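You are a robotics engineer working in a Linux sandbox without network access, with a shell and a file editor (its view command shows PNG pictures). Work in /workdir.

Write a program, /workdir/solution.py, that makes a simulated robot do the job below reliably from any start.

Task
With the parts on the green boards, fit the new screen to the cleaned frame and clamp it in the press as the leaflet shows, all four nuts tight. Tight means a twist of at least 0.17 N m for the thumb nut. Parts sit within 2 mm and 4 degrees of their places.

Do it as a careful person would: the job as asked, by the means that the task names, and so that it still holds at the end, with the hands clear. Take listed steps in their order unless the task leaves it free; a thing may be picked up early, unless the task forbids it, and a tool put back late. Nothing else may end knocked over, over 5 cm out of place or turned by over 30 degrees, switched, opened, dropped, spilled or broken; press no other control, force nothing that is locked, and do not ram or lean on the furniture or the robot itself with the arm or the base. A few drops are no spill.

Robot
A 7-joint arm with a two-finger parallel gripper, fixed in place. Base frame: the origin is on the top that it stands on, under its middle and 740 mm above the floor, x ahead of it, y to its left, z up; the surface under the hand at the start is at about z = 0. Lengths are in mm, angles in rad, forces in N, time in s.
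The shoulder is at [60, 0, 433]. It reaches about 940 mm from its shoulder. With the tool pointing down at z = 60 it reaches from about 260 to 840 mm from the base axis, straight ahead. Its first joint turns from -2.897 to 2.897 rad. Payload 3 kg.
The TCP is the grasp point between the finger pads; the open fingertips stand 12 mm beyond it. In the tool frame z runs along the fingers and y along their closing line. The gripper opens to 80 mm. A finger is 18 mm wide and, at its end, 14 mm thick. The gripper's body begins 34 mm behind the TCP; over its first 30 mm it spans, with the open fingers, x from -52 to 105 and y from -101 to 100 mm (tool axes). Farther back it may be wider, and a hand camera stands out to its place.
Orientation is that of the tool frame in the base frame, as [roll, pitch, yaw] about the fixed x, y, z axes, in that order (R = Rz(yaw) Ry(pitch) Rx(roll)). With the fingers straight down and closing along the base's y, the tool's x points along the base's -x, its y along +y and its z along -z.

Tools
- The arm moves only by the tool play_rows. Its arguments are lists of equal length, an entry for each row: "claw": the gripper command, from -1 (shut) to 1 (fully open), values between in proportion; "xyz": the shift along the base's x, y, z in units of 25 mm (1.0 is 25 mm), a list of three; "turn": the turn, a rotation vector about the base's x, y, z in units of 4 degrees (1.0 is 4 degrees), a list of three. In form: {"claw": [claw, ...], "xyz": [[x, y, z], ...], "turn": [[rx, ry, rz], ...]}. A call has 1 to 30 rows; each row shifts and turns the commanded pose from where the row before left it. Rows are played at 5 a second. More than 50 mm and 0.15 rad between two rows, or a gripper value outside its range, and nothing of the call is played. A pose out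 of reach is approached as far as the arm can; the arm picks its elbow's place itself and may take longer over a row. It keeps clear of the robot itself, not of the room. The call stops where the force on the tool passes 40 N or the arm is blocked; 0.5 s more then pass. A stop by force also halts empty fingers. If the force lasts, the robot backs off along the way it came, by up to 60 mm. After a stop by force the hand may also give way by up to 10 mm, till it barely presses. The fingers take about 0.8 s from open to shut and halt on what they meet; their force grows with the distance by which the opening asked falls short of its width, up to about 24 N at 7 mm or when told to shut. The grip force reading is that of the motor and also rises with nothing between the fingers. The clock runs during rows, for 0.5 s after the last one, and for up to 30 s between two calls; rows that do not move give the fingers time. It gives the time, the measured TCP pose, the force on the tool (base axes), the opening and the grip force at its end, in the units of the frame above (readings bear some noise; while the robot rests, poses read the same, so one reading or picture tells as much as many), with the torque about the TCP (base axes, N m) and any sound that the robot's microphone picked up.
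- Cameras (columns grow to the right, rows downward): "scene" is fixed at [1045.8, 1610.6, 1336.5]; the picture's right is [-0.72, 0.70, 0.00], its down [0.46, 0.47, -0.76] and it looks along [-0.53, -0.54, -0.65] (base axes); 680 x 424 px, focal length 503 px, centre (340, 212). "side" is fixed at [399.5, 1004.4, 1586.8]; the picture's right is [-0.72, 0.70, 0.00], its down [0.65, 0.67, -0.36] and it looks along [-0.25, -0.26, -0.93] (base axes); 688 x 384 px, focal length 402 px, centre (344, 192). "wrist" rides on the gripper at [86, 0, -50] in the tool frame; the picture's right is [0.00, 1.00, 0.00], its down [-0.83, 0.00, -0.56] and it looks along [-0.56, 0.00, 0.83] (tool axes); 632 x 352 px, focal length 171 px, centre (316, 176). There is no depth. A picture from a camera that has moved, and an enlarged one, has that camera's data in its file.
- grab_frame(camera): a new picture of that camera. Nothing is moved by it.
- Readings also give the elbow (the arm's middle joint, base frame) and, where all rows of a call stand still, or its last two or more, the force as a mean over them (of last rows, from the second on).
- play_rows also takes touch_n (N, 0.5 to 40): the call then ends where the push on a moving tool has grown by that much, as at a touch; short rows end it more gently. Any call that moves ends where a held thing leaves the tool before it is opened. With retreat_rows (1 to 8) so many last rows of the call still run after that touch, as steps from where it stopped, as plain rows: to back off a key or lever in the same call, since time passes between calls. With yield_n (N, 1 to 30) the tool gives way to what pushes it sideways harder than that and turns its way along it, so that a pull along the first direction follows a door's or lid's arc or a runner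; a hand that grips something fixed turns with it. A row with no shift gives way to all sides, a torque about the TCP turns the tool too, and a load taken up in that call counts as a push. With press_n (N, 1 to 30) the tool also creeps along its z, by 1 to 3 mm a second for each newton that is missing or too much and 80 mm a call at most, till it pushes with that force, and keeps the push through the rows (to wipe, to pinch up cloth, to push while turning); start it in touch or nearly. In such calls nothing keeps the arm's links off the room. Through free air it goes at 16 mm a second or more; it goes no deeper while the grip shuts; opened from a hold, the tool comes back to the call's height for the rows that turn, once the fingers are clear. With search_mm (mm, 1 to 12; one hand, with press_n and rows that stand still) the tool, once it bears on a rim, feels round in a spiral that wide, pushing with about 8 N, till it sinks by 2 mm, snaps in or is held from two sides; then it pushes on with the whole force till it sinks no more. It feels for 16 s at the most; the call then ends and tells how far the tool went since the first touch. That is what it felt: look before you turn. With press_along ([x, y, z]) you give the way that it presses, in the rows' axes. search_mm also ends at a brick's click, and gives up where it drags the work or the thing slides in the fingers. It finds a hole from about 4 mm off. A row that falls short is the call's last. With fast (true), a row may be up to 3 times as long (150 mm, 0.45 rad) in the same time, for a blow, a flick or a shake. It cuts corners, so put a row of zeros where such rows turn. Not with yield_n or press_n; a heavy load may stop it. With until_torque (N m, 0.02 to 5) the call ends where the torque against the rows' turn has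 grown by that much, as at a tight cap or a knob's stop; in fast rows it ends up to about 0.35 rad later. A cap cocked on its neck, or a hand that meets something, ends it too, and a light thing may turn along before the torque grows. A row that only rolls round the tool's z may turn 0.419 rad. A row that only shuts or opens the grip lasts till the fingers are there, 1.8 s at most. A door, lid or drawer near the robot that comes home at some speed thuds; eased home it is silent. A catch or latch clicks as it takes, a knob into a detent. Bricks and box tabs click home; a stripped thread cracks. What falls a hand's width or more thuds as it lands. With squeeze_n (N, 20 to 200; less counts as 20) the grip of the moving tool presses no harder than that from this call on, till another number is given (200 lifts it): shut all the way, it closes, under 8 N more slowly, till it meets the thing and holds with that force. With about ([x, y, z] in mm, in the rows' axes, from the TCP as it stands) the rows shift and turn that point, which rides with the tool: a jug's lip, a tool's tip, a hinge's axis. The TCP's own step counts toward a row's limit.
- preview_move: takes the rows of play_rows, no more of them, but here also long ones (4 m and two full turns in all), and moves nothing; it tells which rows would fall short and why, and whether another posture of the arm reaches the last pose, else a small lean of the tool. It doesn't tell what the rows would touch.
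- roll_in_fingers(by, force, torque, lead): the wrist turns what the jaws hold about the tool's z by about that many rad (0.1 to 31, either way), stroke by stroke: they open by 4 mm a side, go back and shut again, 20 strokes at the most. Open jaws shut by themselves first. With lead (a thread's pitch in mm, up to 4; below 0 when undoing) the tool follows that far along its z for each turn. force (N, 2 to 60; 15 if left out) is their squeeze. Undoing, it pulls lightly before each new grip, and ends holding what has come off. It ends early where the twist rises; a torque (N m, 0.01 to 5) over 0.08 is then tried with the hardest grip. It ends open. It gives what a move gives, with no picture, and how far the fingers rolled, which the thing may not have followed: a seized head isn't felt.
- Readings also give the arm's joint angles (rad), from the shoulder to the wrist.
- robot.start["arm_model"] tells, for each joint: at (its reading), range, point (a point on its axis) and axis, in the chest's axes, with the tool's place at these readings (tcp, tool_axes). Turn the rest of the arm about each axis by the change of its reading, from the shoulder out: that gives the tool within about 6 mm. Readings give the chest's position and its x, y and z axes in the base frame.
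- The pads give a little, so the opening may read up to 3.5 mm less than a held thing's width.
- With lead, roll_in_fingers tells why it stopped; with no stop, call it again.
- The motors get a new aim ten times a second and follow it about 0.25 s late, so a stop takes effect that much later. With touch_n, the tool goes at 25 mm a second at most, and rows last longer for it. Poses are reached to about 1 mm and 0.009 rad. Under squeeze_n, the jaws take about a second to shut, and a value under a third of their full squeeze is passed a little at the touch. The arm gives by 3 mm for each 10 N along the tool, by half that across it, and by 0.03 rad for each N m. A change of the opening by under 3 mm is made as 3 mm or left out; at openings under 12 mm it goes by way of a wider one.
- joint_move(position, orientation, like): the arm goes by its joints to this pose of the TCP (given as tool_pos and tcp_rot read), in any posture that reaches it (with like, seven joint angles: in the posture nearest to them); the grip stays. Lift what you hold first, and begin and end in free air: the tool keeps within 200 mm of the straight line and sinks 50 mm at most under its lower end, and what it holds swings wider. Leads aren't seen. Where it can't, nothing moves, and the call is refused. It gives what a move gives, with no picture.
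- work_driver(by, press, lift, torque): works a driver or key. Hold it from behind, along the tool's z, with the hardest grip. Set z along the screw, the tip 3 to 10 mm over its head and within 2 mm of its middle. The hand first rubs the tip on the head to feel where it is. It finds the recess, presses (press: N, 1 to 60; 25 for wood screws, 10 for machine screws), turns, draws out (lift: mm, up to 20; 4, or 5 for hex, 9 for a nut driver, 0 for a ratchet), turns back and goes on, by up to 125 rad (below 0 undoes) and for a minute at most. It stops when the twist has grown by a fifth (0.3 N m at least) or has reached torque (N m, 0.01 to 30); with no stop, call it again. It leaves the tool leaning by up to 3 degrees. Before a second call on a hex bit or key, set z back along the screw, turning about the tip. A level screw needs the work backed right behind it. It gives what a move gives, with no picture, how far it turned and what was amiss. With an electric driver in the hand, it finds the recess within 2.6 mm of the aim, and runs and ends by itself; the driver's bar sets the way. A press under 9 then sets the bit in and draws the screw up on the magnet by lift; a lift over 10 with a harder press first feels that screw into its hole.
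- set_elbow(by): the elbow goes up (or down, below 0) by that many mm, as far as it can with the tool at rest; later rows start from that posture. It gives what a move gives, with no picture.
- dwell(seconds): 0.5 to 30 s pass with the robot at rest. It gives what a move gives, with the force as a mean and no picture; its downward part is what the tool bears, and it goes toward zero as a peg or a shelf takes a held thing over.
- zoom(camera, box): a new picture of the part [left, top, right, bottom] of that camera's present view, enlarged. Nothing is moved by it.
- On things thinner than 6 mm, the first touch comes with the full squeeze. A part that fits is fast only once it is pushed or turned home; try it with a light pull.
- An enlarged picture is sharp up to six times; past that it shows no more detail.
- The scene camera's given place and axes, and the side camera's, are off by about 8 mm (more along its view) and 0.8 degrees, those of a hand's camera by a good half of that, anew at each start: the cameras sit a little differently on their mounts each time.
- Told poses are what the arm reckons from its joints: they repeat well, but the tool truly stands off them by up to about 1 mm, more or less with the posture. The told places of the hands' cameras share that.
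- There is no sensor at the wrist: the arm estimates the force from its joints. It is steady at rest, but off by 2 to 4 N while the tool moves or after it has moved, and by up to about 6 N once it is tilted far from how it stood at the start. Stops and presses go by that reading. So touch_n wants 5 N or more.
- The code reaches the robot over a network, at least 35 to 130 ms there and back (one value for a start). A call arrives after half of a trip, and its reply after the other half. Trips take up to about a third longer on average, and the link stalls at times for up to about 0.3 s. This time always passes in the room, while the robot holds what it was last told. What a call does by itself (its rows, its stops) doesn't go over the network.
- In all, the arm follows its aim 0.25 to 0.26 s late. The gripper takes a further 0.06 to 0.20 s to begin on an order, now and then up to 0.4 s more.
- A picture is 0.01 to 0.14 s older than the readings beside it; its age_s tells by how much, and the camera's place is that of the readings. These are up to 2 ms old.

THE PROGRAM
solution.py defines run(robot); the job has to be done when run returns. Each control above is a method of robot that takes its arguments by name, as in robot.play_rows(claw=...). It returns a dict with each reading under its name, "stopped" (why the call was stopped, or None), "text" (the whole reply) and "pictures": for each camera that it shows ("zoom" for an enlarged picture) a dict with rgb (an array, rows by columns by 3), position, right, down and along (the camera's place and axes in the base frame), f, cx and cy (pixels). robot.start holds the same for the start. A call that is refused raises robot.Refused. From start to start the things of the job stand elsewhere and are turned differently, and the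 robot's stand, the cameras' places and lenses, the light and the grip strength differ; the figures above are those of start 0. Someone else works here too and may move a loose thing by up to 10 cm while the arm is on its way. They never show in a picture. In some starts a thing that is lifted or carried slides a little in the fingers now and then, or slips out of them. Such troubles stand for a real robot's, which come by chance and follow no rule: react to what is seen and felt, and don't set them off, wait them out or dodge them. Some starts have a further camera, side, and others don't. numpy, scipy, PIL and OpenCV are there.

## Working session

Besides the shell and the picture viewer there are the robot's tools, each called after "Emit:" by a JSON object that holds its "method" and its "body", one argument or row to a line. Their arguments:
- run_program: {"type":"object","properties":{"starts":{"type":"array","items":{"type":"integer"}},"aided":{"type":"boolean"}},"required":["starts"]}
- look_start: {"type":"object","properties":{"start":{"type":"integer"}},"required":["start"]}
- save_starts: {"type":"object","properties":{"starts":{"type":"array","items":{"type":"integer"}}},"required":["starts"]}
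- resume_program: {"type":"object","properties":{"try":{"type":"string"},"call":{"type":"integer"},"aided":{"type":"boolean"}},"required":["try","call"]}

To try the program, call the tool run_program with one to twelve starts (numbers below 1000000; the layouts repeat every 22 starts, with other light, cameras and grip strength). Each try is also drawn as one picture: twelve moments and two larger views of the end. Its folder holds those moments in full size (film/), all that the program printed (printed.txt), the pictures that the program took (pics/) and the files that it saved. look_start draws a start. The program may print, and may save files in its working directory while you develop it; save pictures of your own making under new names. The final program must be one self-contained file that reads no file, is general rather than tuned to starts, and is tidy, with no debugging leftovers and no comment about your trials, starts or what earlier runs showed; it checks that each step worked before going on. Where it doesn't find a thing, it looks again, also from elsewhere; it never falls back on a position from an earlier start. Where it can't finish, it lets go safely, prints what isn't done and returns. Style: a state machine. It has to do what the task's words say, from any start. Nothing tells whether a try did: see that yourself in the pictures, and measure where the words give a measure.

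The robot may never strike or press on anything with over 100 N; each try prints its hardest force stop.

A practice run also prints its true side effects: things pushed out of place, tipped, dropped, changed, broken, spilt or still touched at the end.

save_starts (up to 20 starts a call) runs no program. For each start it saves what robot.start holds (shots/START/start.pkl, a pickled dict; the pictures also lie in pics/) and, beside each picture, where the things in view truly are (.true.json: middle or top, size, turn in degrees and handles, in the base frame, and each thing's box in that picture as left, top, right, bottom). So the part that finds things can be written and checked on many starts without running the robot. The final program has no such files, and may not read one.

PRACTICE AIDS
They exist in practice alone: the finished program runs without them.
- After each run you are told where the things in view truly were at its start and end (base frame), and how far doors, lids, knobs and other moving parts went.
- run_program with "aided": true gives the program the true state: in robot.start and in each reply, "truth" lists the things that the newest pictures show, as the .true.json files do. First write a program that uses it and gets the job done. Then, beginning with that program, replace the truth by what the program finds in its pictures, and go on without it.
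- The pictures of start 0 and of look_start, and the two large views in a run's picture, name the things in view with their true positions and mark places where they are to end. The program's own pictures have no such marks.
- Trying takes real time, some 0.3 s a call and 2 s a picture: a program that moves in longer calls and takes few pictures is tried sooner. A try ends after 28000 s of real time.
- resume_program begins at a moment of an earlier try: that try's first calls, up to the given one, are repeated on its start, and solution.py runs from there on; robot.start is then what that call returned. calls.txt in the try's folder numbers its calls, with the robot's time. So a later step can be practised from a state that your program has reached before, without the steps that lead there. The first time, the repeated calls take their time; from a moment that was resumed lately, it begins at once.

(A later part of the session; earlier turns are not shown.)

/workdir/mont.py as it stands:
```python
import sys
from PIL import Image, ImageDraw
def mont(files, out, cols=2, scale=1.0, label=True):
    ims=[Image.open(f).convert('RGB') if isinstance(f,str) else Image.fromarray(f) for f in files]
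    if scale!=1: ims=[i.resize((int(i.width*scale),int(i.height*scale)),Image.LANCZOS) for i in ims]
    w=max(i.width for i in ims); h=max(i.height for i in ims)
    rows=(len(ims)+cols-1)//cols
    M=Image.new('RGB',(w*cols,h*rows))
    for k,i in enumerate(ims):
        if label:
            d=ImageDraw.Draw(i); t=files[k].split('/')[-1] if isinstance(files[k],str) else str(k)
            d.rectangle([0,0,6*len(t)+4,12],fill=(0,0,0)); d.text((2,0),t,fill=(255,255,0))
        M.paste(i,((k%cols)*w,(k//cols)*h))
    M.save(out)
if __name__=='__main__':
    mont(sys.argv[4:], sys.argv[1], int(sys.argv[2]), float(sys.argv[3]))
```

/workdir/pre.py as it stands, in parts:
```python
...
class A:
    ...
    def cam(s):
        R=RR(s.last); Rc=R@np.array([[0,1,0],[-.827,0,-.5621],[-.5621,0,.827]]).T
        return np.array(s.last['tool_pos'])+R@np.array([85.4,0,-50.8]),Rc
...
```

View /workdir/v/a.png

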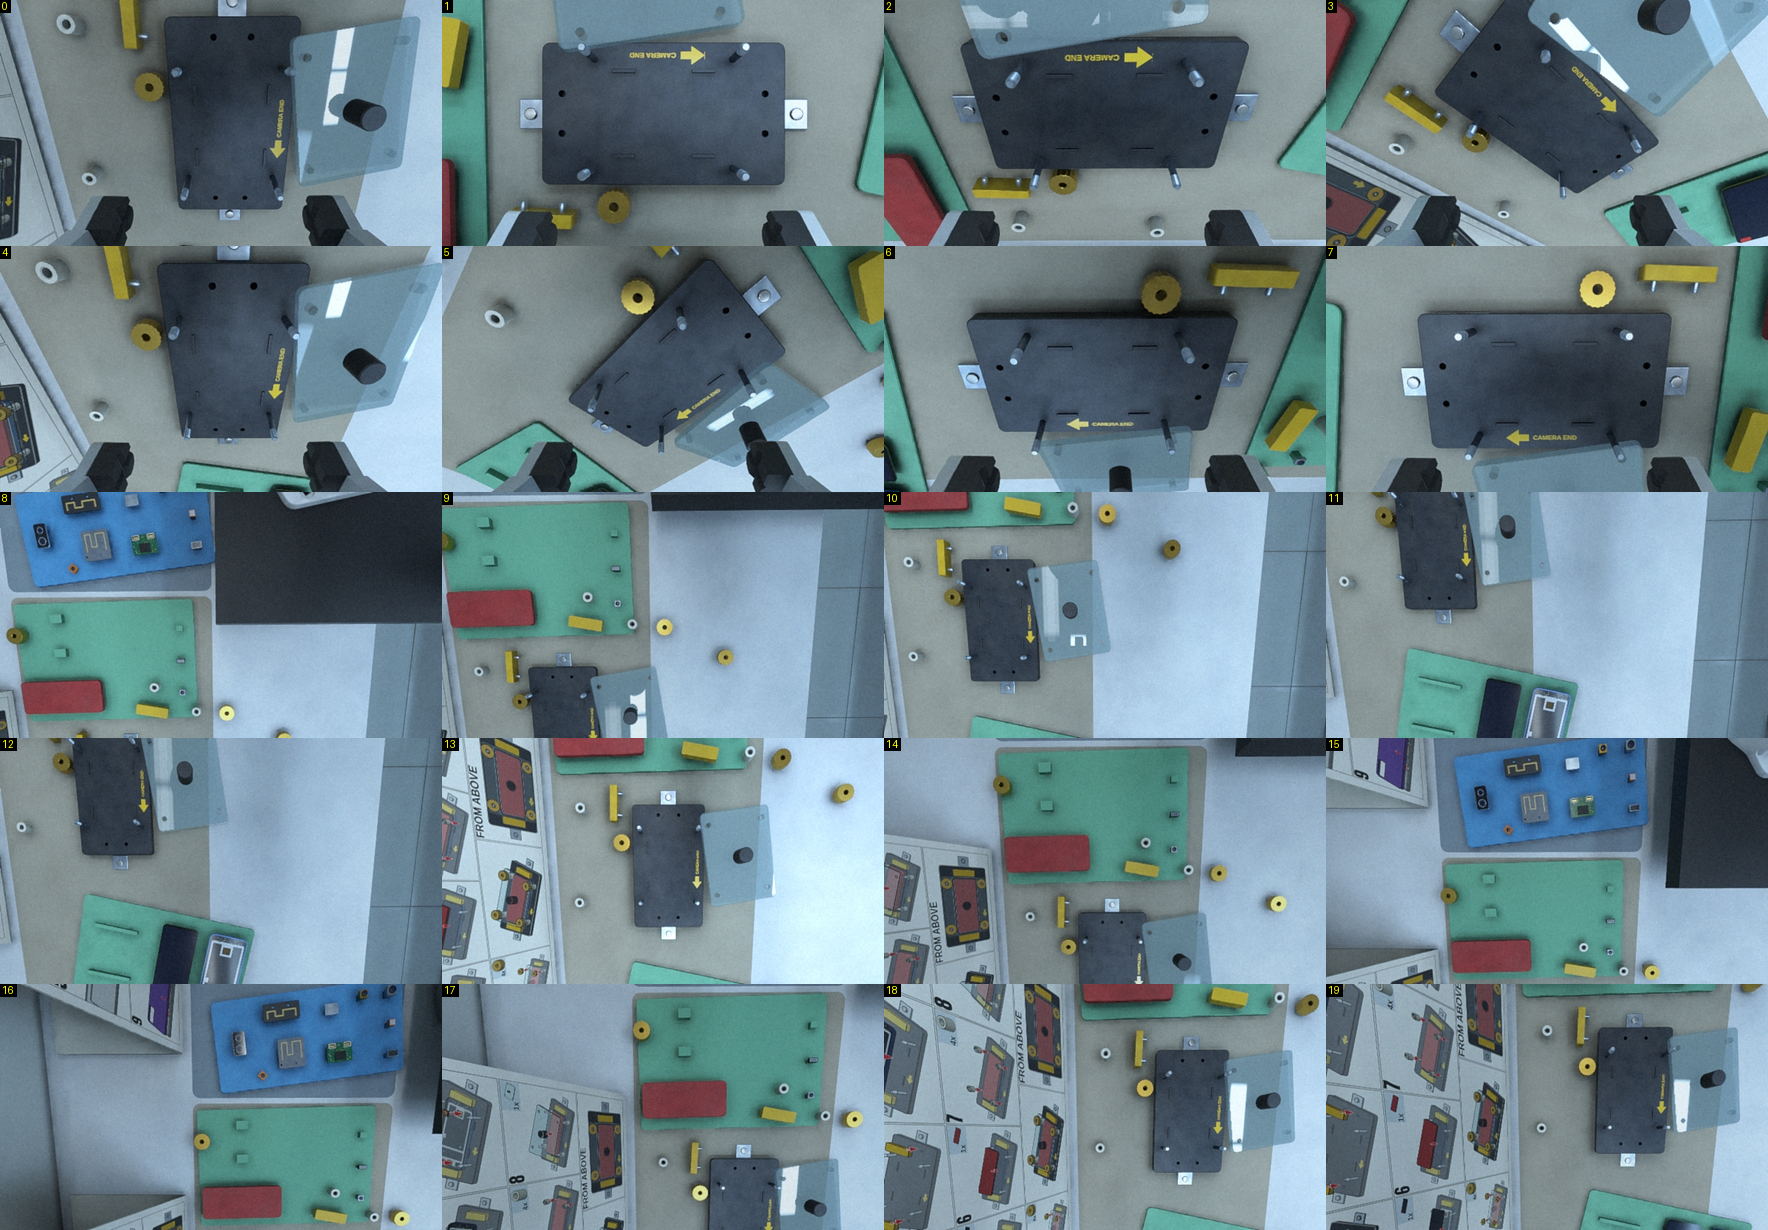

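View /workdir/v/b.png

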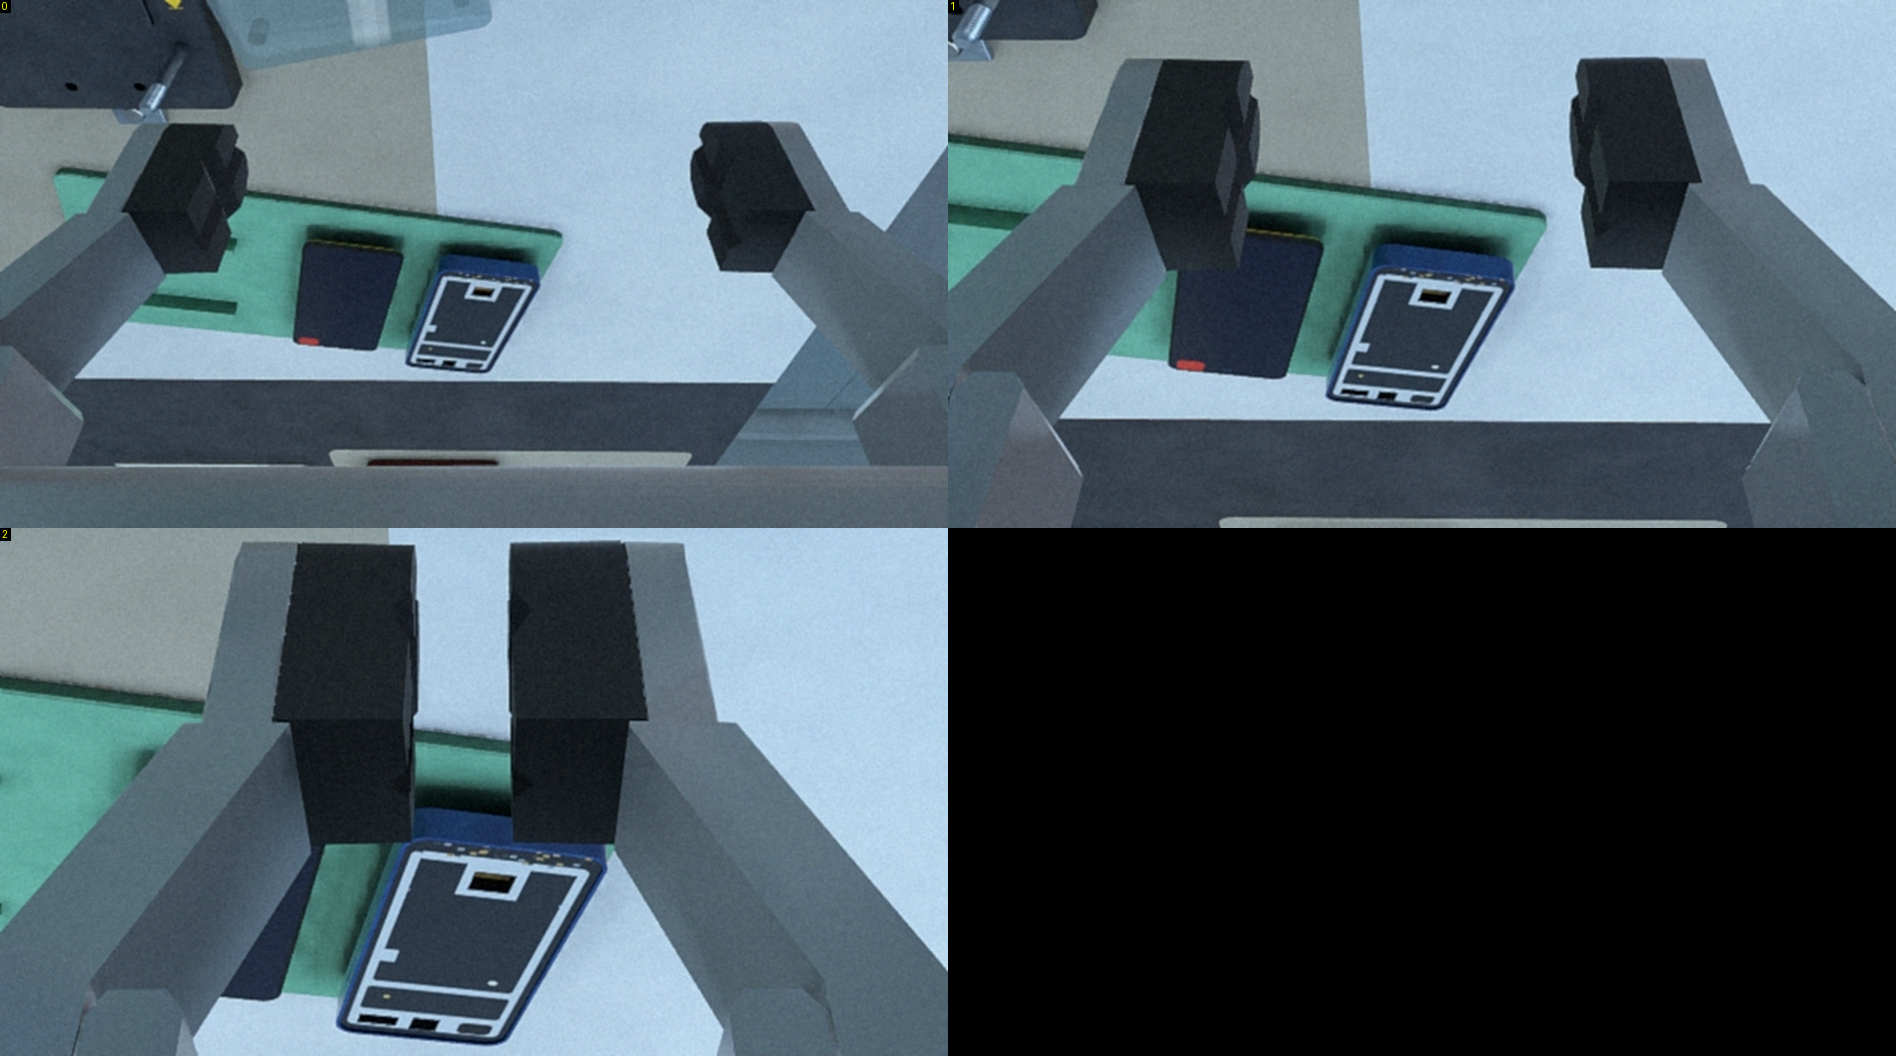

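```bash
mkdir -p /workdir/src; cd /workdir; cat > src/a_geometry.py <<'EOF'
import numpy as np
import cv2
from scipy import ndimage
from scipy.spatial import cKDTree
from scipy.spatial.transform import Rotation

# ----------------------------------------------------------------------------------------------
# Geometry. Poses are 4 x 4 matrices, lengths are in mm.
# ----------------------------------------------------------------------------------------------

X, Y, Z = np.eye(3)


def unit(v):
    v = np.asarray(v, float)
    return v / np.maximum(np.linalg.norm(v, axis=-1, keepdims=True), 1e-12)


def pose(position=(0, 0, 0), axes=np.eye(3)):
    result = np.eye(4)
    result[:3, :3], result[:3, 3] = axes, position
    return result


def shift(x=0.0, y=0.0, z=0.0):
    return pose((x, y, z))


def turn(axis, degrees):
    return pose(axes=Rotation.from_rotvec(unit(axis) * np.radians(degrees)).as_matrix())


def nudge(step):
    """The pose made of a shift step[:3] and a rotation vector step[3:]."""
    return pose(step[:3], Rotation.from_rotvec(step[3:]).as_matrix())


def inverse(p):
    return pose(-p[:3, :3].T @ p[:3, 3], p[:3, :3].T)


def place(p, points):
    return np.asarray(points, float) @ p[:3, :3].T + p[:3, 3]


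def difference(goal, now):
    """The shift and the rotation vector, in base axes, that take one pose to another."""
    rotation = Rotation.from_matrix(goal[:3, :3] @ now[:3, :3].T).as_rotvec()
    return np.r_[goal[:3, 3] - now[:3, 3], rotation]


def moved(p, step):
    """A pose shifted and turned about its own origin by a step in base axes."""
    return pose(p[:3, 3] + step[:3], Rotation.from_rotvec(step[3:]).as_matrix() @ p[:3, :3])


def angle(a, b):
    return np.degrees(np.arccos(np.clip(unit(a) @ unit(b), -1, 1)))


def heading(v):
    return np.degrees(np.arctan2(v[1], v[0]))


def wrap(degrees, period=360):
    return (degrees + period / 2) % period - period / 2


def upright(p):
    """The level pose nearest to a pose."""
    return pose(p[:3, 3]) @ turn(Z, heading(p[:3, 0]))


def tool_down(yaw, pitch=0.0):
    """Fingers down and the camera looking along yaw; pitch lifts the camera's side."""
    return turn(Z, yaw) @ turn(Y, 180 + pitch)


def grid(xs, ys, z=0.0):
    gx, gy = np.meshgrid(xs, ys)
    return np.dstack([gx, gy, np.full(gx.shape, float(z))])
EOF
cat > src/b_models.py <<'EOF'


# ----------------------------------------------------------------------------------------------
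# Edge models. A model is an array with a row for each sample of an edge.
# ----------------------------------------------------------------------------------------------

POINT, TANGENT, FACE_A, FACE_B, OUTWARD = (slice(i, i + 3) for i in range(0, 15, 3))
ROUNDED, CONTRAST = 15, 16


def rectangle(length, width, radius=0.0, centre=(0, 0)):
    """A counter-clockwise outline."""
    points = []
    for quarter, (sx, sy) in enumerate(((1, 1), (-1, 1), (-1, -1), (1, -1))):
        arc = np.radians(90 * quarter + (np.linspace(0, 90, 7) if radius else np.zeros(1)))
        corner = np.array([sx * (length / 2 - radius), sy * (width / 2 - radius)])
        points.append(corner + radius * np.c_[np.cos(arc), np.sin(arc)])
    return np.vstack(points) + centre


def circle(diameter, centre=(0, 0)):
    arc = np.radians(np.arange(0, 360, 7.5))
    return diameter / 2 * np.c_[np.cos(arc), np.sin(arc)] + centre


def edge_rows(points, tangents, face_a, face_b, outward, rounded=0, contrast=0):
    rows = np.empty((len(points), 17))
    rows[:, POINT], rows[:, TANGENT], rows[:, OUTWARD] = points, tangents, outward
    rows[:, FACE_A], rows[:, FACE_B] = face_a, face_b
    rows[:, ROUNDED], rows[:, CONTRAST] = rounded, contrast
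    return rows


def along(outline, z, step):
    """Evenly spaced points of an outline, with their tangents and outward normals."""
    outline = np.asarray(outline, float)
    sides = np.roll(outline, -1, 0) - outline
    ends = np.cumsum(np.linalg.norm(sides, axis=1))
    count = max(int(round(ends[-1] / step)), 12)
    at = (np.arange(count) + 0.5) * ends[-1] / count
    index = np.searchsorted(ends, at)
    tangents = np.c_[unit(sides)[index], np.zeros(count)]
    flat = (outline + sides)[index] - tangents[:, :2] * (ends[index] - at)[:, None]
    return np.c_[flat, np.full(count, z)], tangents, np.cross(tangents, Z)


def mark(outline, z, step, contrast=0, facing=Z):
    """An outline drawn on a face; contrast is 1 where it is brighter inside, -1 where darker."""
    points, tangents, outward = along(outline, z, step)
    return edge_rows(points, tangents, facing, facing, outward, 0, contrast)


def prism(outline, bottom, top, step, contrast=0):
    """The edges of an upright convex prism. Edges of rounded sides show only in outline."""
    rows = []
    for z, facing in ((top, Z), (bottom, -Z)):
        points, tangents, outward = along(outline, z, step)
        rows.append(edge_rows(points, tangents, facing, outward, outward + facing, 0, contrast))
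    sides = np.c_[unit(np.roll(outline, -1, 0) - outline), np.zeros(len(outline))]
    after = np.cross(sides, Z)
    before = np.roll(after, 1, 0)
    rounded = (after * before).sum(1) > 0.8
    count = int((top - bottom) / step)
    for z in bottom + (np.arange(count) + 0.5) * (top - bottom) / max(count, 1):
        points = np.c_[outline, np.full(len(outline), z)]
        rows.append(edge_rows(points, Z, before, after, before + after, rounded, contrast))
    return np.vstack(rows)


def placed(p, model):
    result = model.copy()
    result[:, POINT] = place(p, model[:, POINT])
    for part in (TANGENT, FACE_A, FACE_B, OUTWARD):
        result[:, part] = model[:, part] @ p[:3, :3].T
    return result
EOF
cat > dev_cal.py <<'EOF'
exec(open('src/a_geometry.py').read()); exec(open('src/b_models.py').read())
import pickle
from scipy.optimize import least_squares
np.set_printoptions(precision=2, suppress=True, linewidth=200)
def toolpose(r): return pose(r['tool_pos'],Rotation.from_euler('xyz',r['tcp_rot']).as_matrix())
def campose(p):
    return pose(p['position'],Rotation.from_matrix(np.c_[p['right'],p['down'],p['along']]).as_matrix())
def project(p,cam,P):
    d=place(inverse(cam),P); return d[...,:2]/d[...,2:]*p['f']+[p['cx']-.5,p['cy']-.5]
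def measure(p,cam,M,r):
    to=cam[:3,3]-M[:,POINT]; a=(to*M[:,FACE_A]).sum(1)>0; b=(to*M[:,FACE_B]).sum(1)>0
    vis=np.where(M[:,ROUNDED]>0,a!=b,a|b)
    uv=project(p,cam,M[:,POINT]); t=unit(project(p,cam,M[:,POINT]+.01*M[:,TANGENT])-uv); n=np.c_[t[:,1],-t[:,0]]
    n*=np.sign(((project(p,cam,M[:,POINT]+.01*M[:,OUTWARD])-uv)*n).sum(1))[:,None]
    vis&=(uv[:,0]>5)&(uv[:,0]<626)&(uv[:,1]>5)&(uv[:,1]<346)
    idx=np.flatnonzero(vis); uv,n,t=uv[idx],n[idx],t[idx]
    if not len(idx): return idx,uv,n
    s=np.arange(-r-1,r+1.1,.5)
    if 'im' not in p: p['im']=cv2.GaussianBlur(p['rgb'].astype('f4'),(0,0),.7)
    prof=0
    for k in (-1,0,1):
        q=(uv[:,None]+s[None,:,None]*n[:,None]+k*t[:,None]).astype('f4')
        prof=prof+cv2.remap(p['im'],q[...,0],q[...,1],cv2.INTER_CUBIC,borderMode=cv2.BORDER_REPLICATE)/3
    g=prof[:,:-2]-prof[:,2:]; c=M[idx,CONTRAST][:,None]
    g=np.where(c==0,np.linalg.norm(g,axis=2)/3**.5,c*g.mean(2)); s=s[1:-1]
    k=np.argmax(g[:,1:-1],1)+1; i=np.arange(len(k)); g0,g1,g2=g[i,k-1],g[i,k],g[i,k+1]
    ok=(g1>3)&(g1>=g0)&(g1>=g2)
    off=s[k]+.5*.5*(g0-g2)/np.minimum(g0-2*g1+g2,-1e-6)
    return idx[ok],(uv+off[:,None]*n)[ok],n[ok]
def draw(p,cam,M,scale=2):
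    im=cv2.resize(p['rgb'],None,fx=scale,fy=scale,interpolation=cv2.INTER_CUBIC)
    to=cam[:3,3]-M[:,POINT]; a=(to*M[:,FACE_A]).sum(1)>0; b=(to*M[:,FACE_B]).sum(1)>0
    vis=np.where(M[:,ROUNDED]>0,a!=b,a|b)
    for u in project(p,cam,M[vis,POINT]):
        cv2.circle(im,tuple(int(round(x)) for x in ((u+.5)*scale-.5)*16),12,(255,0,0),-1,cv2.LINE_AA,4)
    return im
EOF
cat > t1.py <<'EOF'
from dev_cal import *
from mont import mont
D=dict(L=186.,W=108.,hx=77.5,hy=15.,hd=5.4,sx=53.,sy=40.,sz=35.,sd=4.6,ax=13.,ay=45.,al=18.4,ah=7.3,aw=2.9,am=8.4,oz=-.3)
names=list(D)
def model(d):
    d=dict(zip(names,d)); parts=[]
    def m(o,z,n,c):
        o=np.array(o); per=np.linalg.norm(o-np.roll(o,1,0),axis=1).sum(); return mark(o,z,per/n,c)
    parts.append(m(rectangle(d['L'],d['W'],6),d['oz'],160,-1))
    for sx in(1,-1):
        for sy in (1,-1):
            parts.append(m(circle(d['hd'],(sx*d['hx'],sy*d['hy'])),0,16,-1))
            parts.append(m(circle(d['sd'],(sx*d['sx'],sy*d['sy'])),d['sz'],16,0))
    a=np.array([[0,-d['aw']],[d['am'],-d['aw']],[d['am'],-d['ah']],[d['al'],0],[d['am'],d['ah']],[d['am'],d['aw']],[0,d['aw']]])+[d['ax'],d['ay']]
    parts.append(m(a,0,48,1))
    return np.vstack(parts)
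S=[]
for i in (12,13,14,15,16,17,18,19):
    L=pickle.load(open(f'runs/009_start{i}/log.pkl','rb'))
    pad=[t for t in L['truth'] if 'pad' in t['name']][0]; yaw=round(pad['yaw']/45)*45
    f=np.array([np.cos(np.radians(yaw)),np.sin(np.radians(yaw)),0]); u=np.array([-f[1],f[0],0])
    c=np.array(pad['centre'])*[1,1,0]-f*88+u*180+[0,0,12]
    P=pose(c)@turn(Z,yaw+90); V=L['log'][:8]
    # coarse
    l=V[1]; p=l['pic']; g=place(P,grid(np.arange(-140,140,.5),np.arange(-85,85,.5))); uv=project(p,campose(p),g).astype('f4')
    o=cv2.remap(p['rgb'],uv[...,0],uv[...,1],1,borderMode=cv2.BORDER_REPLICATE).astype('f4').mean(2)
    T=np.ones((228,388),'f4'); T[6:-6,6:-6]=0
    gx=np.hypot(cv2.Sobel(o,-1,1,0),cv2.Sobel(o,-1,0,1)); gx=cv2.GaussianBlur(np.minimum(gx,80),(0,0),3)
    T=np.zeros((228,388),'f4'); cv2.rectangle(T,(6,5),(381,222),1,1)
    r=cv2.matchTemplate(gx,T,cv2.TM_CCORR); y,x=np.unravel_index(r.argmax(),r.shape)
    P=P@shift((x+194)*.5-140,(y+114)*.5-85)
    S.append(dict(i=i,V=V,P=P,mount=np.eye(4),log=L['log']))
d=np.array(list(D.values()))
M=model(d); outline=np.arange(len(M))<160
for s in S:
    for r in (25,20,15,10,8,6,4,3,3):
        Mw=placed(s['P'],M if r<10 else M[outline]); obs=[measure(l['pic'],campose(l['pic'])@s['mount'],Mw,r) for l in s['V']]
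        def res(x):
            P=s['P']@nudge(np.r_[x[:3],0,0,x[3]]); mo=s['mount']@nudge(x[4:])
            return np.concatenate([((project(l['pic'],campose(l['pic'])@mo,place(P,M[o[0],POINT]))-o[1])*o[2]).sum(1) for l,o in zip(s['V'],obs)])
        f=least_squares(res,np.zeros(10),loss='cauchy',f_scale=r/5,x_scale=[1,1,1,.01,1,1,1,.01,.01,.01]); x=f.x
        s['P']=s['P']@nudge(np.r_[x[:3],0,0,x[3]]); s['mount']=s['mount']@nudge(x[4:])
    print(s['i'],s['P'][:3,3],heading(s['P'][:3,0]),difference(s['mount'],np.eye(4))*[1,1,1,1e3,1e3,1e3],np.median(abs(f.fun)),len(f.fun))
pickle.dump((S,d),open('cal.pkl','wb'))
s=S[4]
mont([draw(l['pic'],campose(l['pic'])@s['mount'],placed(s['P'],M),1.5) for l in s['V'][1:5]],'v/a.png',2)
EOF
time python3 t1.py
```

```text
12 [537.98 262.53  10.59] 45.64996229717003 [  0.85   1.91  -5.1    2.98   0.06 -14.66] 0.4785595597382969 1024
13 [295.62 605.92  12.19] 89.57871977410889 [ 4.27  2.6   1.23 -4.64 -2.55  3.49] 0.4523760828781842 2334
14 [538.74 263.49  10.69] 44.993562090221275 [-8.56  4.21 -3.9  15.06 -2.76 -5.26] 0.5183722238887123 1002
15 [537.78 120.5   10.37] 45.214950388772984 [-0.45  0.7  -2.38  7.53  6.57 -3.68] 0.5214514608765195 905
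16 [294.66 464.47   9.57] 89.67811542901924 [ 1.57  6.26  2.12 38.34 -4.49  8.96] 0.7692608912878609 912
17 [294.56 506.46  12.31] 89.92949759555012 [ 2.5   3.32  3.55 -5.27 -5.66 -3.65] 0.43502407362837403 2356
18 [533.7  187.57  11.09] 45.27934929731075 [  1.81   4.22 -17.9   26.1    8.66  -3.31] 0.4544964868212208 865
19 [ 219.59 -567.03   12.23] -45.33187598015605 [-1.14  2.1   0.99 -4.19 -1.76 -0.03] 0.4829978309628496 2349
real	0m13.911s
user	0m21.015s
sys	0m1.030s
```

View /workdir/v/a.png

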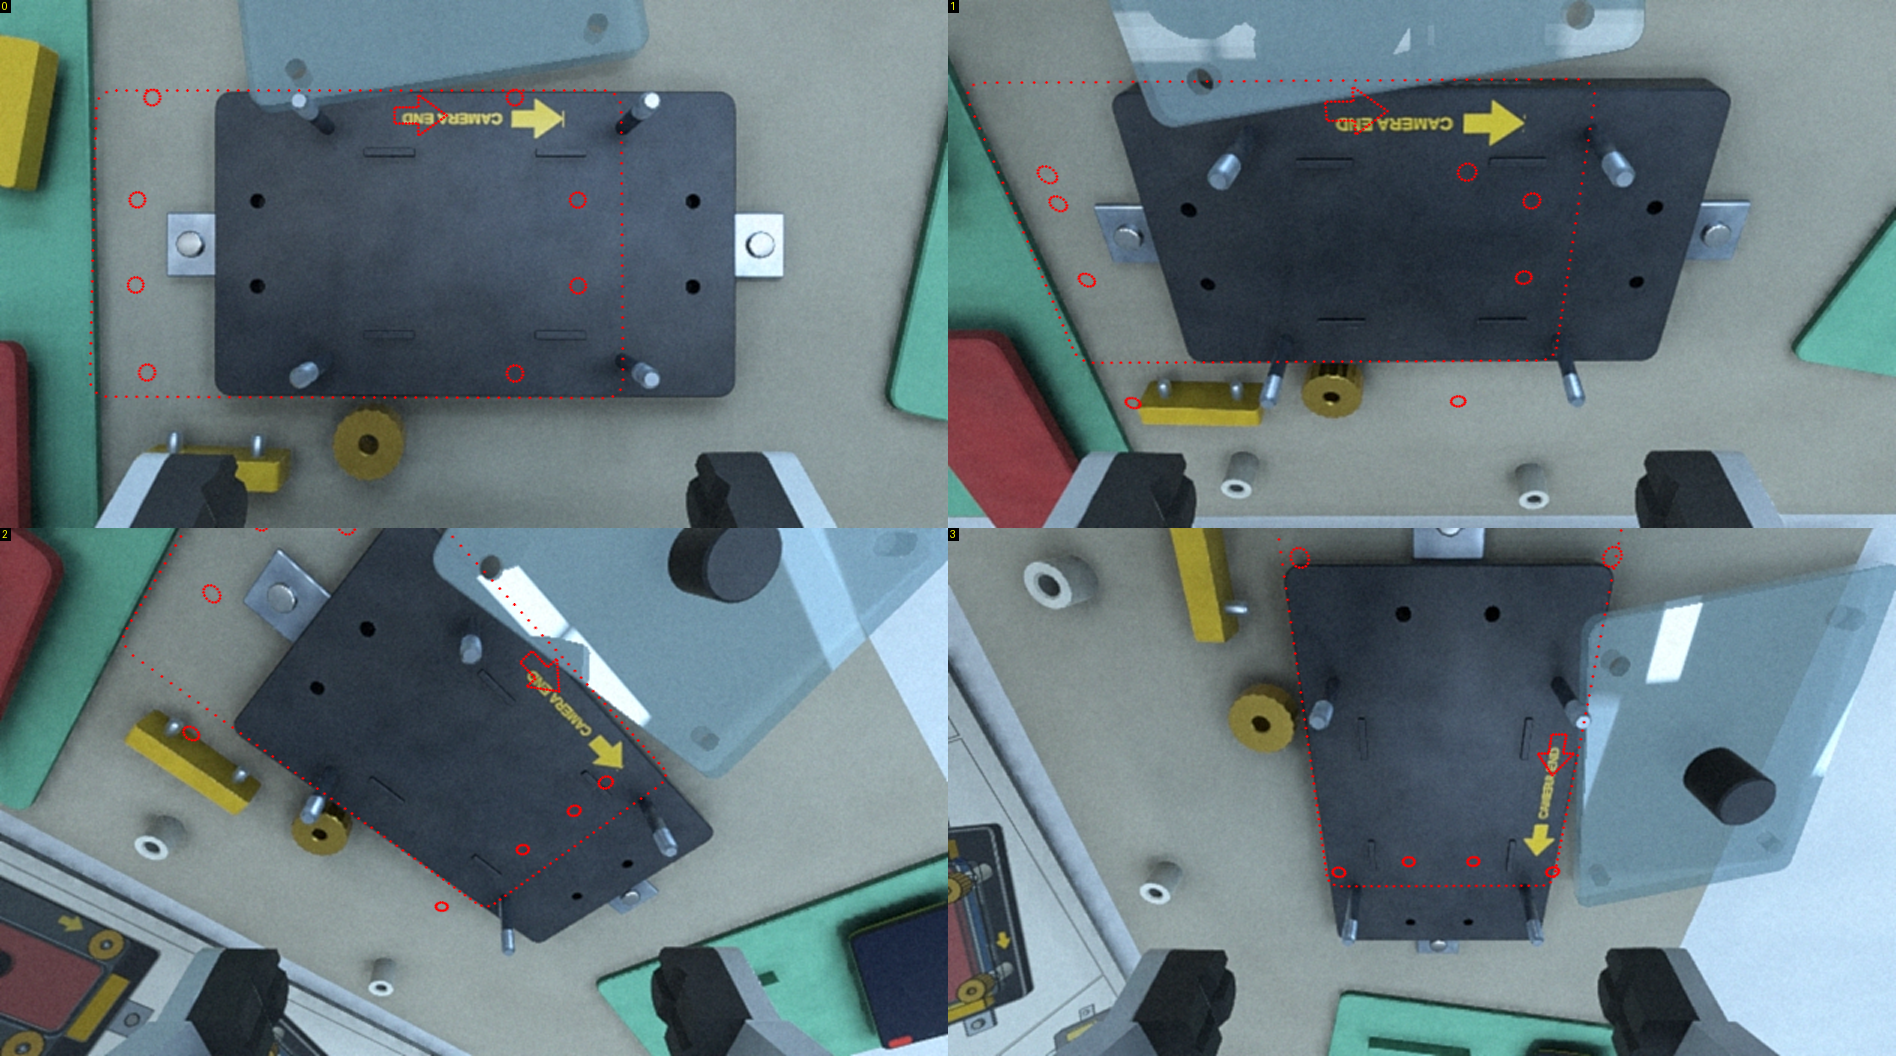

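```bash
cd /workdir; python3 - <<'EOF'
s=open('t1.py').read()
s=s.replace("r=cv2.matchTemplate(gx,T,cv2.TM_CCORR)","T=np.ones((228,388),'f4'); T[6:-6,6:-6]=0; T[12:-12,12:-12]=.5; r=cv2.matchTemplate(o,T-T.mean(),cv2.TM_CCORR)")
open('t1.py','w').write(s)
EOF
python3 t1.py; cat > t2.py <<'EOF'
exec(open('t1.py').read().split('S=[]')[0])
S,d=pickle.load(open('cal.pkl','rb'))
# free pose per view, shared dimensions
for s in S:
    for l in s['V']: l['C']=inverse(s['P'])@campose(l['pic'])@s['mount']
V=[l for s in S for l in s['V']]
for it,r in enumerate((5,4,3,2,2)):
    M=model(d); Js=[(model(d+np.eye(len(d))[k]*.01)[:,POINT]-M[:,POINT])/.01 for k in range(len(d))]
    H=np.zeros((len(d),len(d))); b=np.zeros(len(d)); keep=[]; allr=[]
    for l in V:
        p=l['pic']; i,uv,n=measure(p,l['C'],M,r)
        f=lambda C,P:((project(p,C,P)-uv)*n).sum(1)
        P=M[i,POINT]; r0=f(l['C'],P); allr.append(r0)
        A=np.array([(f(l['C']@nudge(e*1e-4),P)-r0)/1e-4 for e in np.eye(6)]).T
        B=np.array([(f(l['C'],P+J[i]*1e-3)-r0)/1e-3 for J in Js]).T
        w=1/np.sqrt(1+(r0/(r/6))**2); A*=w[:,None]; B*=w[:,None]; r0=r0*w
        Ap=np.linalg.pinv(A); Bn=B-A@(Ap@B); rn=r0-A@(Ap@r0); H+=Bn.T@Bn; b+=Bn.T@rn; keep.append((Ap,B,r0))
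    H[names.index('hx'),names.index('hx')]+=1e9
    dd=-np.linalg.solve(H+np.eye(len(d)),b); d=d+dd
    for l,(Ap,B,r0) in zip(V,keep): l['C']=l['C']@nudge(-Ap@(r0+B@dd))
    print(np.median(abs(np.concatenate(allr))),dict(zip(names,d.round(2).tolist())))
pickle.dump((S,d),open('cal2.pkl','wb'))
for s in S:
  for mode in ('cam','tool'):
    T=[campose(l['pic']) if mode=='cam' else toolpose(l['pose']) for l in s['V']]
    m0=inverse(T[0])@s['P']@s['V'][0]['C']
    def res(x):
        out=[]
        for t,l in zip(T,s['V']):
            C=l['C'].copy(); C[:3,3]*=1+x[12]
            Pw=t@m0@nudge(x[6:12])@inverse(C); out.append(difference(Pw,s['P']@nudge(x[:6]))*[1,1,1,100,100,100])
        return np.ravel(out)
    f=least_squares(res,np.zeros(13)); print(s['i'],mode,f.fun.reshape(-1,6).std(0),'scale',round(f.x[12]*100,2),(s['P']@nudge(f.x[:6]))[:3,3])
EOF
time python3 t2.py
```

```text
12 [565.12 289.83  12.17] 45.67579598695986 [  0.46   0.22  -9.31  -5.25   1.33 -15.5 ] 0.4235934369385138 2394
13 [295.62 605.92  12.19] 89.5796720844048 [ 4.3   2.61  1.23 -4.57 -2.66  3.49] 0.45162329521961053 2336
14 [566.11 290.03  12.38] 44.64546805663455 [-8.01  1.19 -8.11  0.67 -6.63 -0.5 ] 0.46145148939494596 2390
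15 [564.73 147.34  11.49] 44.502267727048554 [ 1.42 -2.59 -6.48 -6.82 -1.6   3.83] 0.49841209655597957 2274
16 [294.86 505.83  12.09] 89.91522856909062 [ 1.71 -0.88 -4.16  5.65 -4.64  4.11] 0.4805955349215345 2324
17 [294.56 506.46  12.32] 89.92763470017705 [ 2.51  3.32  3.54 -5.26 -5.7  -3.62] 0.4363765460484381 2356
18 [565.86 219.12  12.72] 45.48241688311573 [  2.06  -0.23 -21.51   5.92   7.35  -6.64] 0.4586680733368468 2408
19 [ 219.59 -567.03   12.23] -45.322262422498554 [-1.15  2.1   0.99 -4.18 -1.69 -0.16] 0.4791824329274681 2347
0.4980181025825877 {'L': 186.16, 'W': 109.28, 'hx': 77.5, 'hy': 15.18, 'hd': 5.14, 'sx': 52.79, 'sy': 40.72, 'sz': 34.18, 'sd': 4.1, 'ax': 13.05, 'ay': 44.66, 'al': 18.62, 'ah': 7.53, 'aw': 3.02, 'am': 8.09, 'oz': -0.83}
0.1605057166868286 {'L': 186.31, 'W': 109.48, 'hx': 77.5, 'hy': 15.18, 'hd': 5.13, 'sx': 52.68, 'sy': 41.28, 'sz': 33.53, 'sd': 4.06, 'ax': 13.06, 'ay': 44.58, 'al': 18.64, 'ah': 7.54, 'aw': 3.02, 'am': 8.06, 'oz': -1.05}
0.13173956208380028 {'L': 186.33, 'W': 109.5, 'hx': 77.5, 'hy': 15.18, 'hd': 5.13, 'sx': 52.65, 'sy': 41.43, 'sz': 33.37, 'sd': 4.13, 'ax': 13.05, 'ay': 44.57, 'al': 18.65, 'ah': 7.54, 'aw': 3.02, 'am': 8.06, 'oz': -1.09}
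0.11555648698875552 {'L': 186.32, 'W': 109.48, 'hx': 77.5, 'hy': 15.18, 'hd': 5.13, 'sx': 52.64, 'sy': 41.47, 'sz': 33.35, 'sd': 4.13, 'ax': 13.05, 'ay': 44.56, 'al': 18.64, 'ah': 7.54, 'aw': 3.02, 'am': 8.06, 'oz': -1.08}
0.1106383970104903 {'L': 186.31, 'W': 109.47, 'hx': 77.5, 'hy': 15.18, 'hd': 5.13, 'sx': 52.64, 'sy': 41.48, 'sz': 33.34, 'sd': 4.13, 'ax': 13.05, 'ay': 44.56, 'al': 18.64, 'ah': 7.54, 'aw': 3.02, 'am': 8.06, 'oz': -1.07}
12 cam [0.1  0.14 0.11 0.08 0.06 0.02] scale 10.14 [565.05 289.94  12.4 ]
12 tool [0.09 0.09 0.12 0.12 0.09 0.05] scale -4.53 [565.72 289.94  12.48]
13 cam [0.07 0.05 0.14 0.06 0.09 0.03] scale 2.8 [295.52 605.95  12.73]
13 tool [0.17 0.09 0.14 0.08 0.12 0.05] scale 1.37 [294.97 604.96  12.18]
14 cam [0.07 0.08 0.18 0.08 0.05 0.03] scale -2.2 [565.9  290.4   12.65]
14 tool [0.11 0.08 0.08 0.07 0.09 0.06] scale 0.53 [565.44 289.79  12.32]
15 cam [0.17 0.15 0.17 0.11 0.1  0.02] scale -13.46 [564.57 147.8   11.73]
15 tool [0.08 0.1  0.09 0.11 0.14 0.06] scale -7.3 [565.1  148.14  12.07]
16 cam [0.06 0.06 0.11 0.03 0.07 0.04] scale -7.04 [295.42 505.8   12.49]
16 tool [0.1  0.15 0.09 0.08 0.09 0.06] scale -9.33 [295.93 504.97  11.98]
17 cam [0.13 0.1  0.11 0.05 0.05 0.03] scale 0.61 [294.41 506.47  12.87]
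17 tool [0.07 0.11 0.1  0.08 0.09 0.05] scale -3.4 [295.12 505.24  12.2 ]
18 cam [0.13 0.14 0.12 0.06 0.07 0.05] scale -11.11 [563.35 220.23  12.58]
18 tool [0.17 0.12 0.13 0.09 0.09 0.08] scale 1.12 [565.87 217.99  12.56]
19 cam [0.1  0.08 0.1  0.09 0.08 0.03] scale -8.51 [ 219.72 -566.88   12.51]
19 tool [0.12 0.12 0.16 0.12 0.09 0.07] scale -3.14 [ 219.21 -565.87   12.25]
real	0m4.149s
user	0m3.324s
sys	0m1.011s
```

```bash
cd /workdir; cat > t3.py <<'EOF'
exec(open('t1.py').read().split('S=[]')[0])
S,d=pickle.load(open('cal2.pkl','rb'))
M=model(d); out=[]
for s in S:
    V=s['V']+[l for l in s['log'] if l['tag']=='survey']
    mo=inverse(toolpose(V[0]['pose']))@s['P']@V[0]['C']; P=s['P']; sc=1; fs=1
    for r,free in ((10,0),(6,0),(4,0),(3,0),(2,0),(2,1)):
        Ms=M.copy(); Ms[:,POINT]*=sc
        pics=[dict(l['pic'],f=l['pic']['f']*fs) for l in V]
        obs=[measure(p,toolpose(l['pose'])@mo,placed(P,Ms),r) for l,p in zip(V,pics)]
        def res(x):
            return np.concatenate([((project(dict(p,f=p['f']*(1+x[13])),toolpose(l['pose'])@mo@nudge(x[6:12]),place(P@nudge(x[:6]),Ms[o[0],POINT]*(1+x[12])))-o[1])*o[2]).sum(1) for l,p,o in zip(V,pics,obs)]+[[x[13]*(0 if free else 1e6)]])
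        f=least_squares(res,np.zeros(14),loss='soft_l1',f_scale=r/8,x_scale=[1,1,1,.01,.01,.01]*2+[.01,.01]); x=f.x
        P=P@nudge(x[:6]); mo=mo@nudge(x[6:12]); sc*=1+x[12]; fs*=1+x[13]
        if r==2: print(s['i'],'P',P[:3,3],round(heading(P[:3,0]),2),P[:2,2]*1e3,'mount',mo[:3,3],'scale',round(sc,4),'f',round(fs,4),np.median(abs(f.fun)).round(2),len(f.fun))
        if r==2 and not free: out.append((s['i'],P,mo,sc))
pickle.dump(out,open('cal3.pkl','wb'))
EOF
time python3 t3.py
```

```text
12 P [565.78 289.89  12.5 ] 44.99 [ 0.08 -0.77] mount [ 90.14   1.79 -57.68] scale 0.9921 f 1.0 0.23 5035
12 P [565.78 289.89  12.51] 44.99 [ 0.2  -0.82] mount [ 90.04   1.77 -57.52] scale 0.9916 f 0.9995 0.22 5013
13 P [294.95 604.99  12.1 ] 89.94 [1.01 0.53] mount [ 81.82   3.58 -49.97] scale 0.9909 f 1.0 0.24 4925
13 P [294.95 604.99  12.11] 89.94 [1.16 0.56] mount [ 81.78   3.57 -49.91] scale 0.9907 f 0.9999 0.24 4896
14 P [565.19 289.95  12.27] 45.03 [0.76 0.13] mount [ 87.95  -8.05 -56.73] scale 0.9902 f 1.0 0.22 4932
14 P [565.2  289.94  12.27] 45.02 [ 0.99 -0.01] mount [ 88.09  -8.05 -57.06] scale 0.9903 f 1.0014 0.21 4889
15 P [565.11 148.02  12.12] 44.9 [ 1.47 -1.47] mount [ 90.71   0.73 -54.36] scale 0.993 f 1.0 0.29 4611
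15 P [565.12 148.03  12.12] 44.91 [ 1.56 -1.49] mount [ 90.53   0.72 -54.1 ] scale 0.9923 f 0.9992 0.28 4597
16 P [295.09 505.07  11.99] 90.08 [1.28 0.53] mount [ 87.69   1.51 -51.99] scale 0.9897 f 1.0 0.31 4605
16 P [295.07 505.06  11.95] 90.07 [1.23 0.59] mount [ 88.23   1.52 -52.96] scale 0.9912 f 1.004 0.3 4600
17 P [294.87 505.35  12.13] 90.11 [-0.7  -0.65] mount [ 80.97   2.35 -48.07] scale 0.9926 f 1.0 0.28 4838
17 P [294.86 505.35  12.11] 90.1 [-0.62 -0.55] mount [ 81.27   2.33 -48.61] scale 0.9934 f 1.0023 0.27 4821
18 P [565.5  218.24  12.26] 44.99 [0.12 1.8 ] mount [ 93.02   2.87 -60.32] scale 0.9924 f 1.0 0.3 4755
18 P [565.51 218.21  12.25] 44.97 [0.6  1.48] mount [ 93.39   2.9  -61.04] scale 0.993 f 1.003 0.3 4723
19 P [ 219.25 -565.89   12.  ] -44.92 [-0.51 -0.08] mount [ 82.91  -2.18 -49.76] scale 0.9926 f 1.0 0.28 4841
19 P [ 219.24 -565.89   11.98] -44.92 [-0.5  -0.15] mount [ 83.22  -2.2  -50.3 ] scale 0.9935 f 1.0022 0.27 4839
real	0m9.590s
user	0m17.221s
sys	0m0.678s
```

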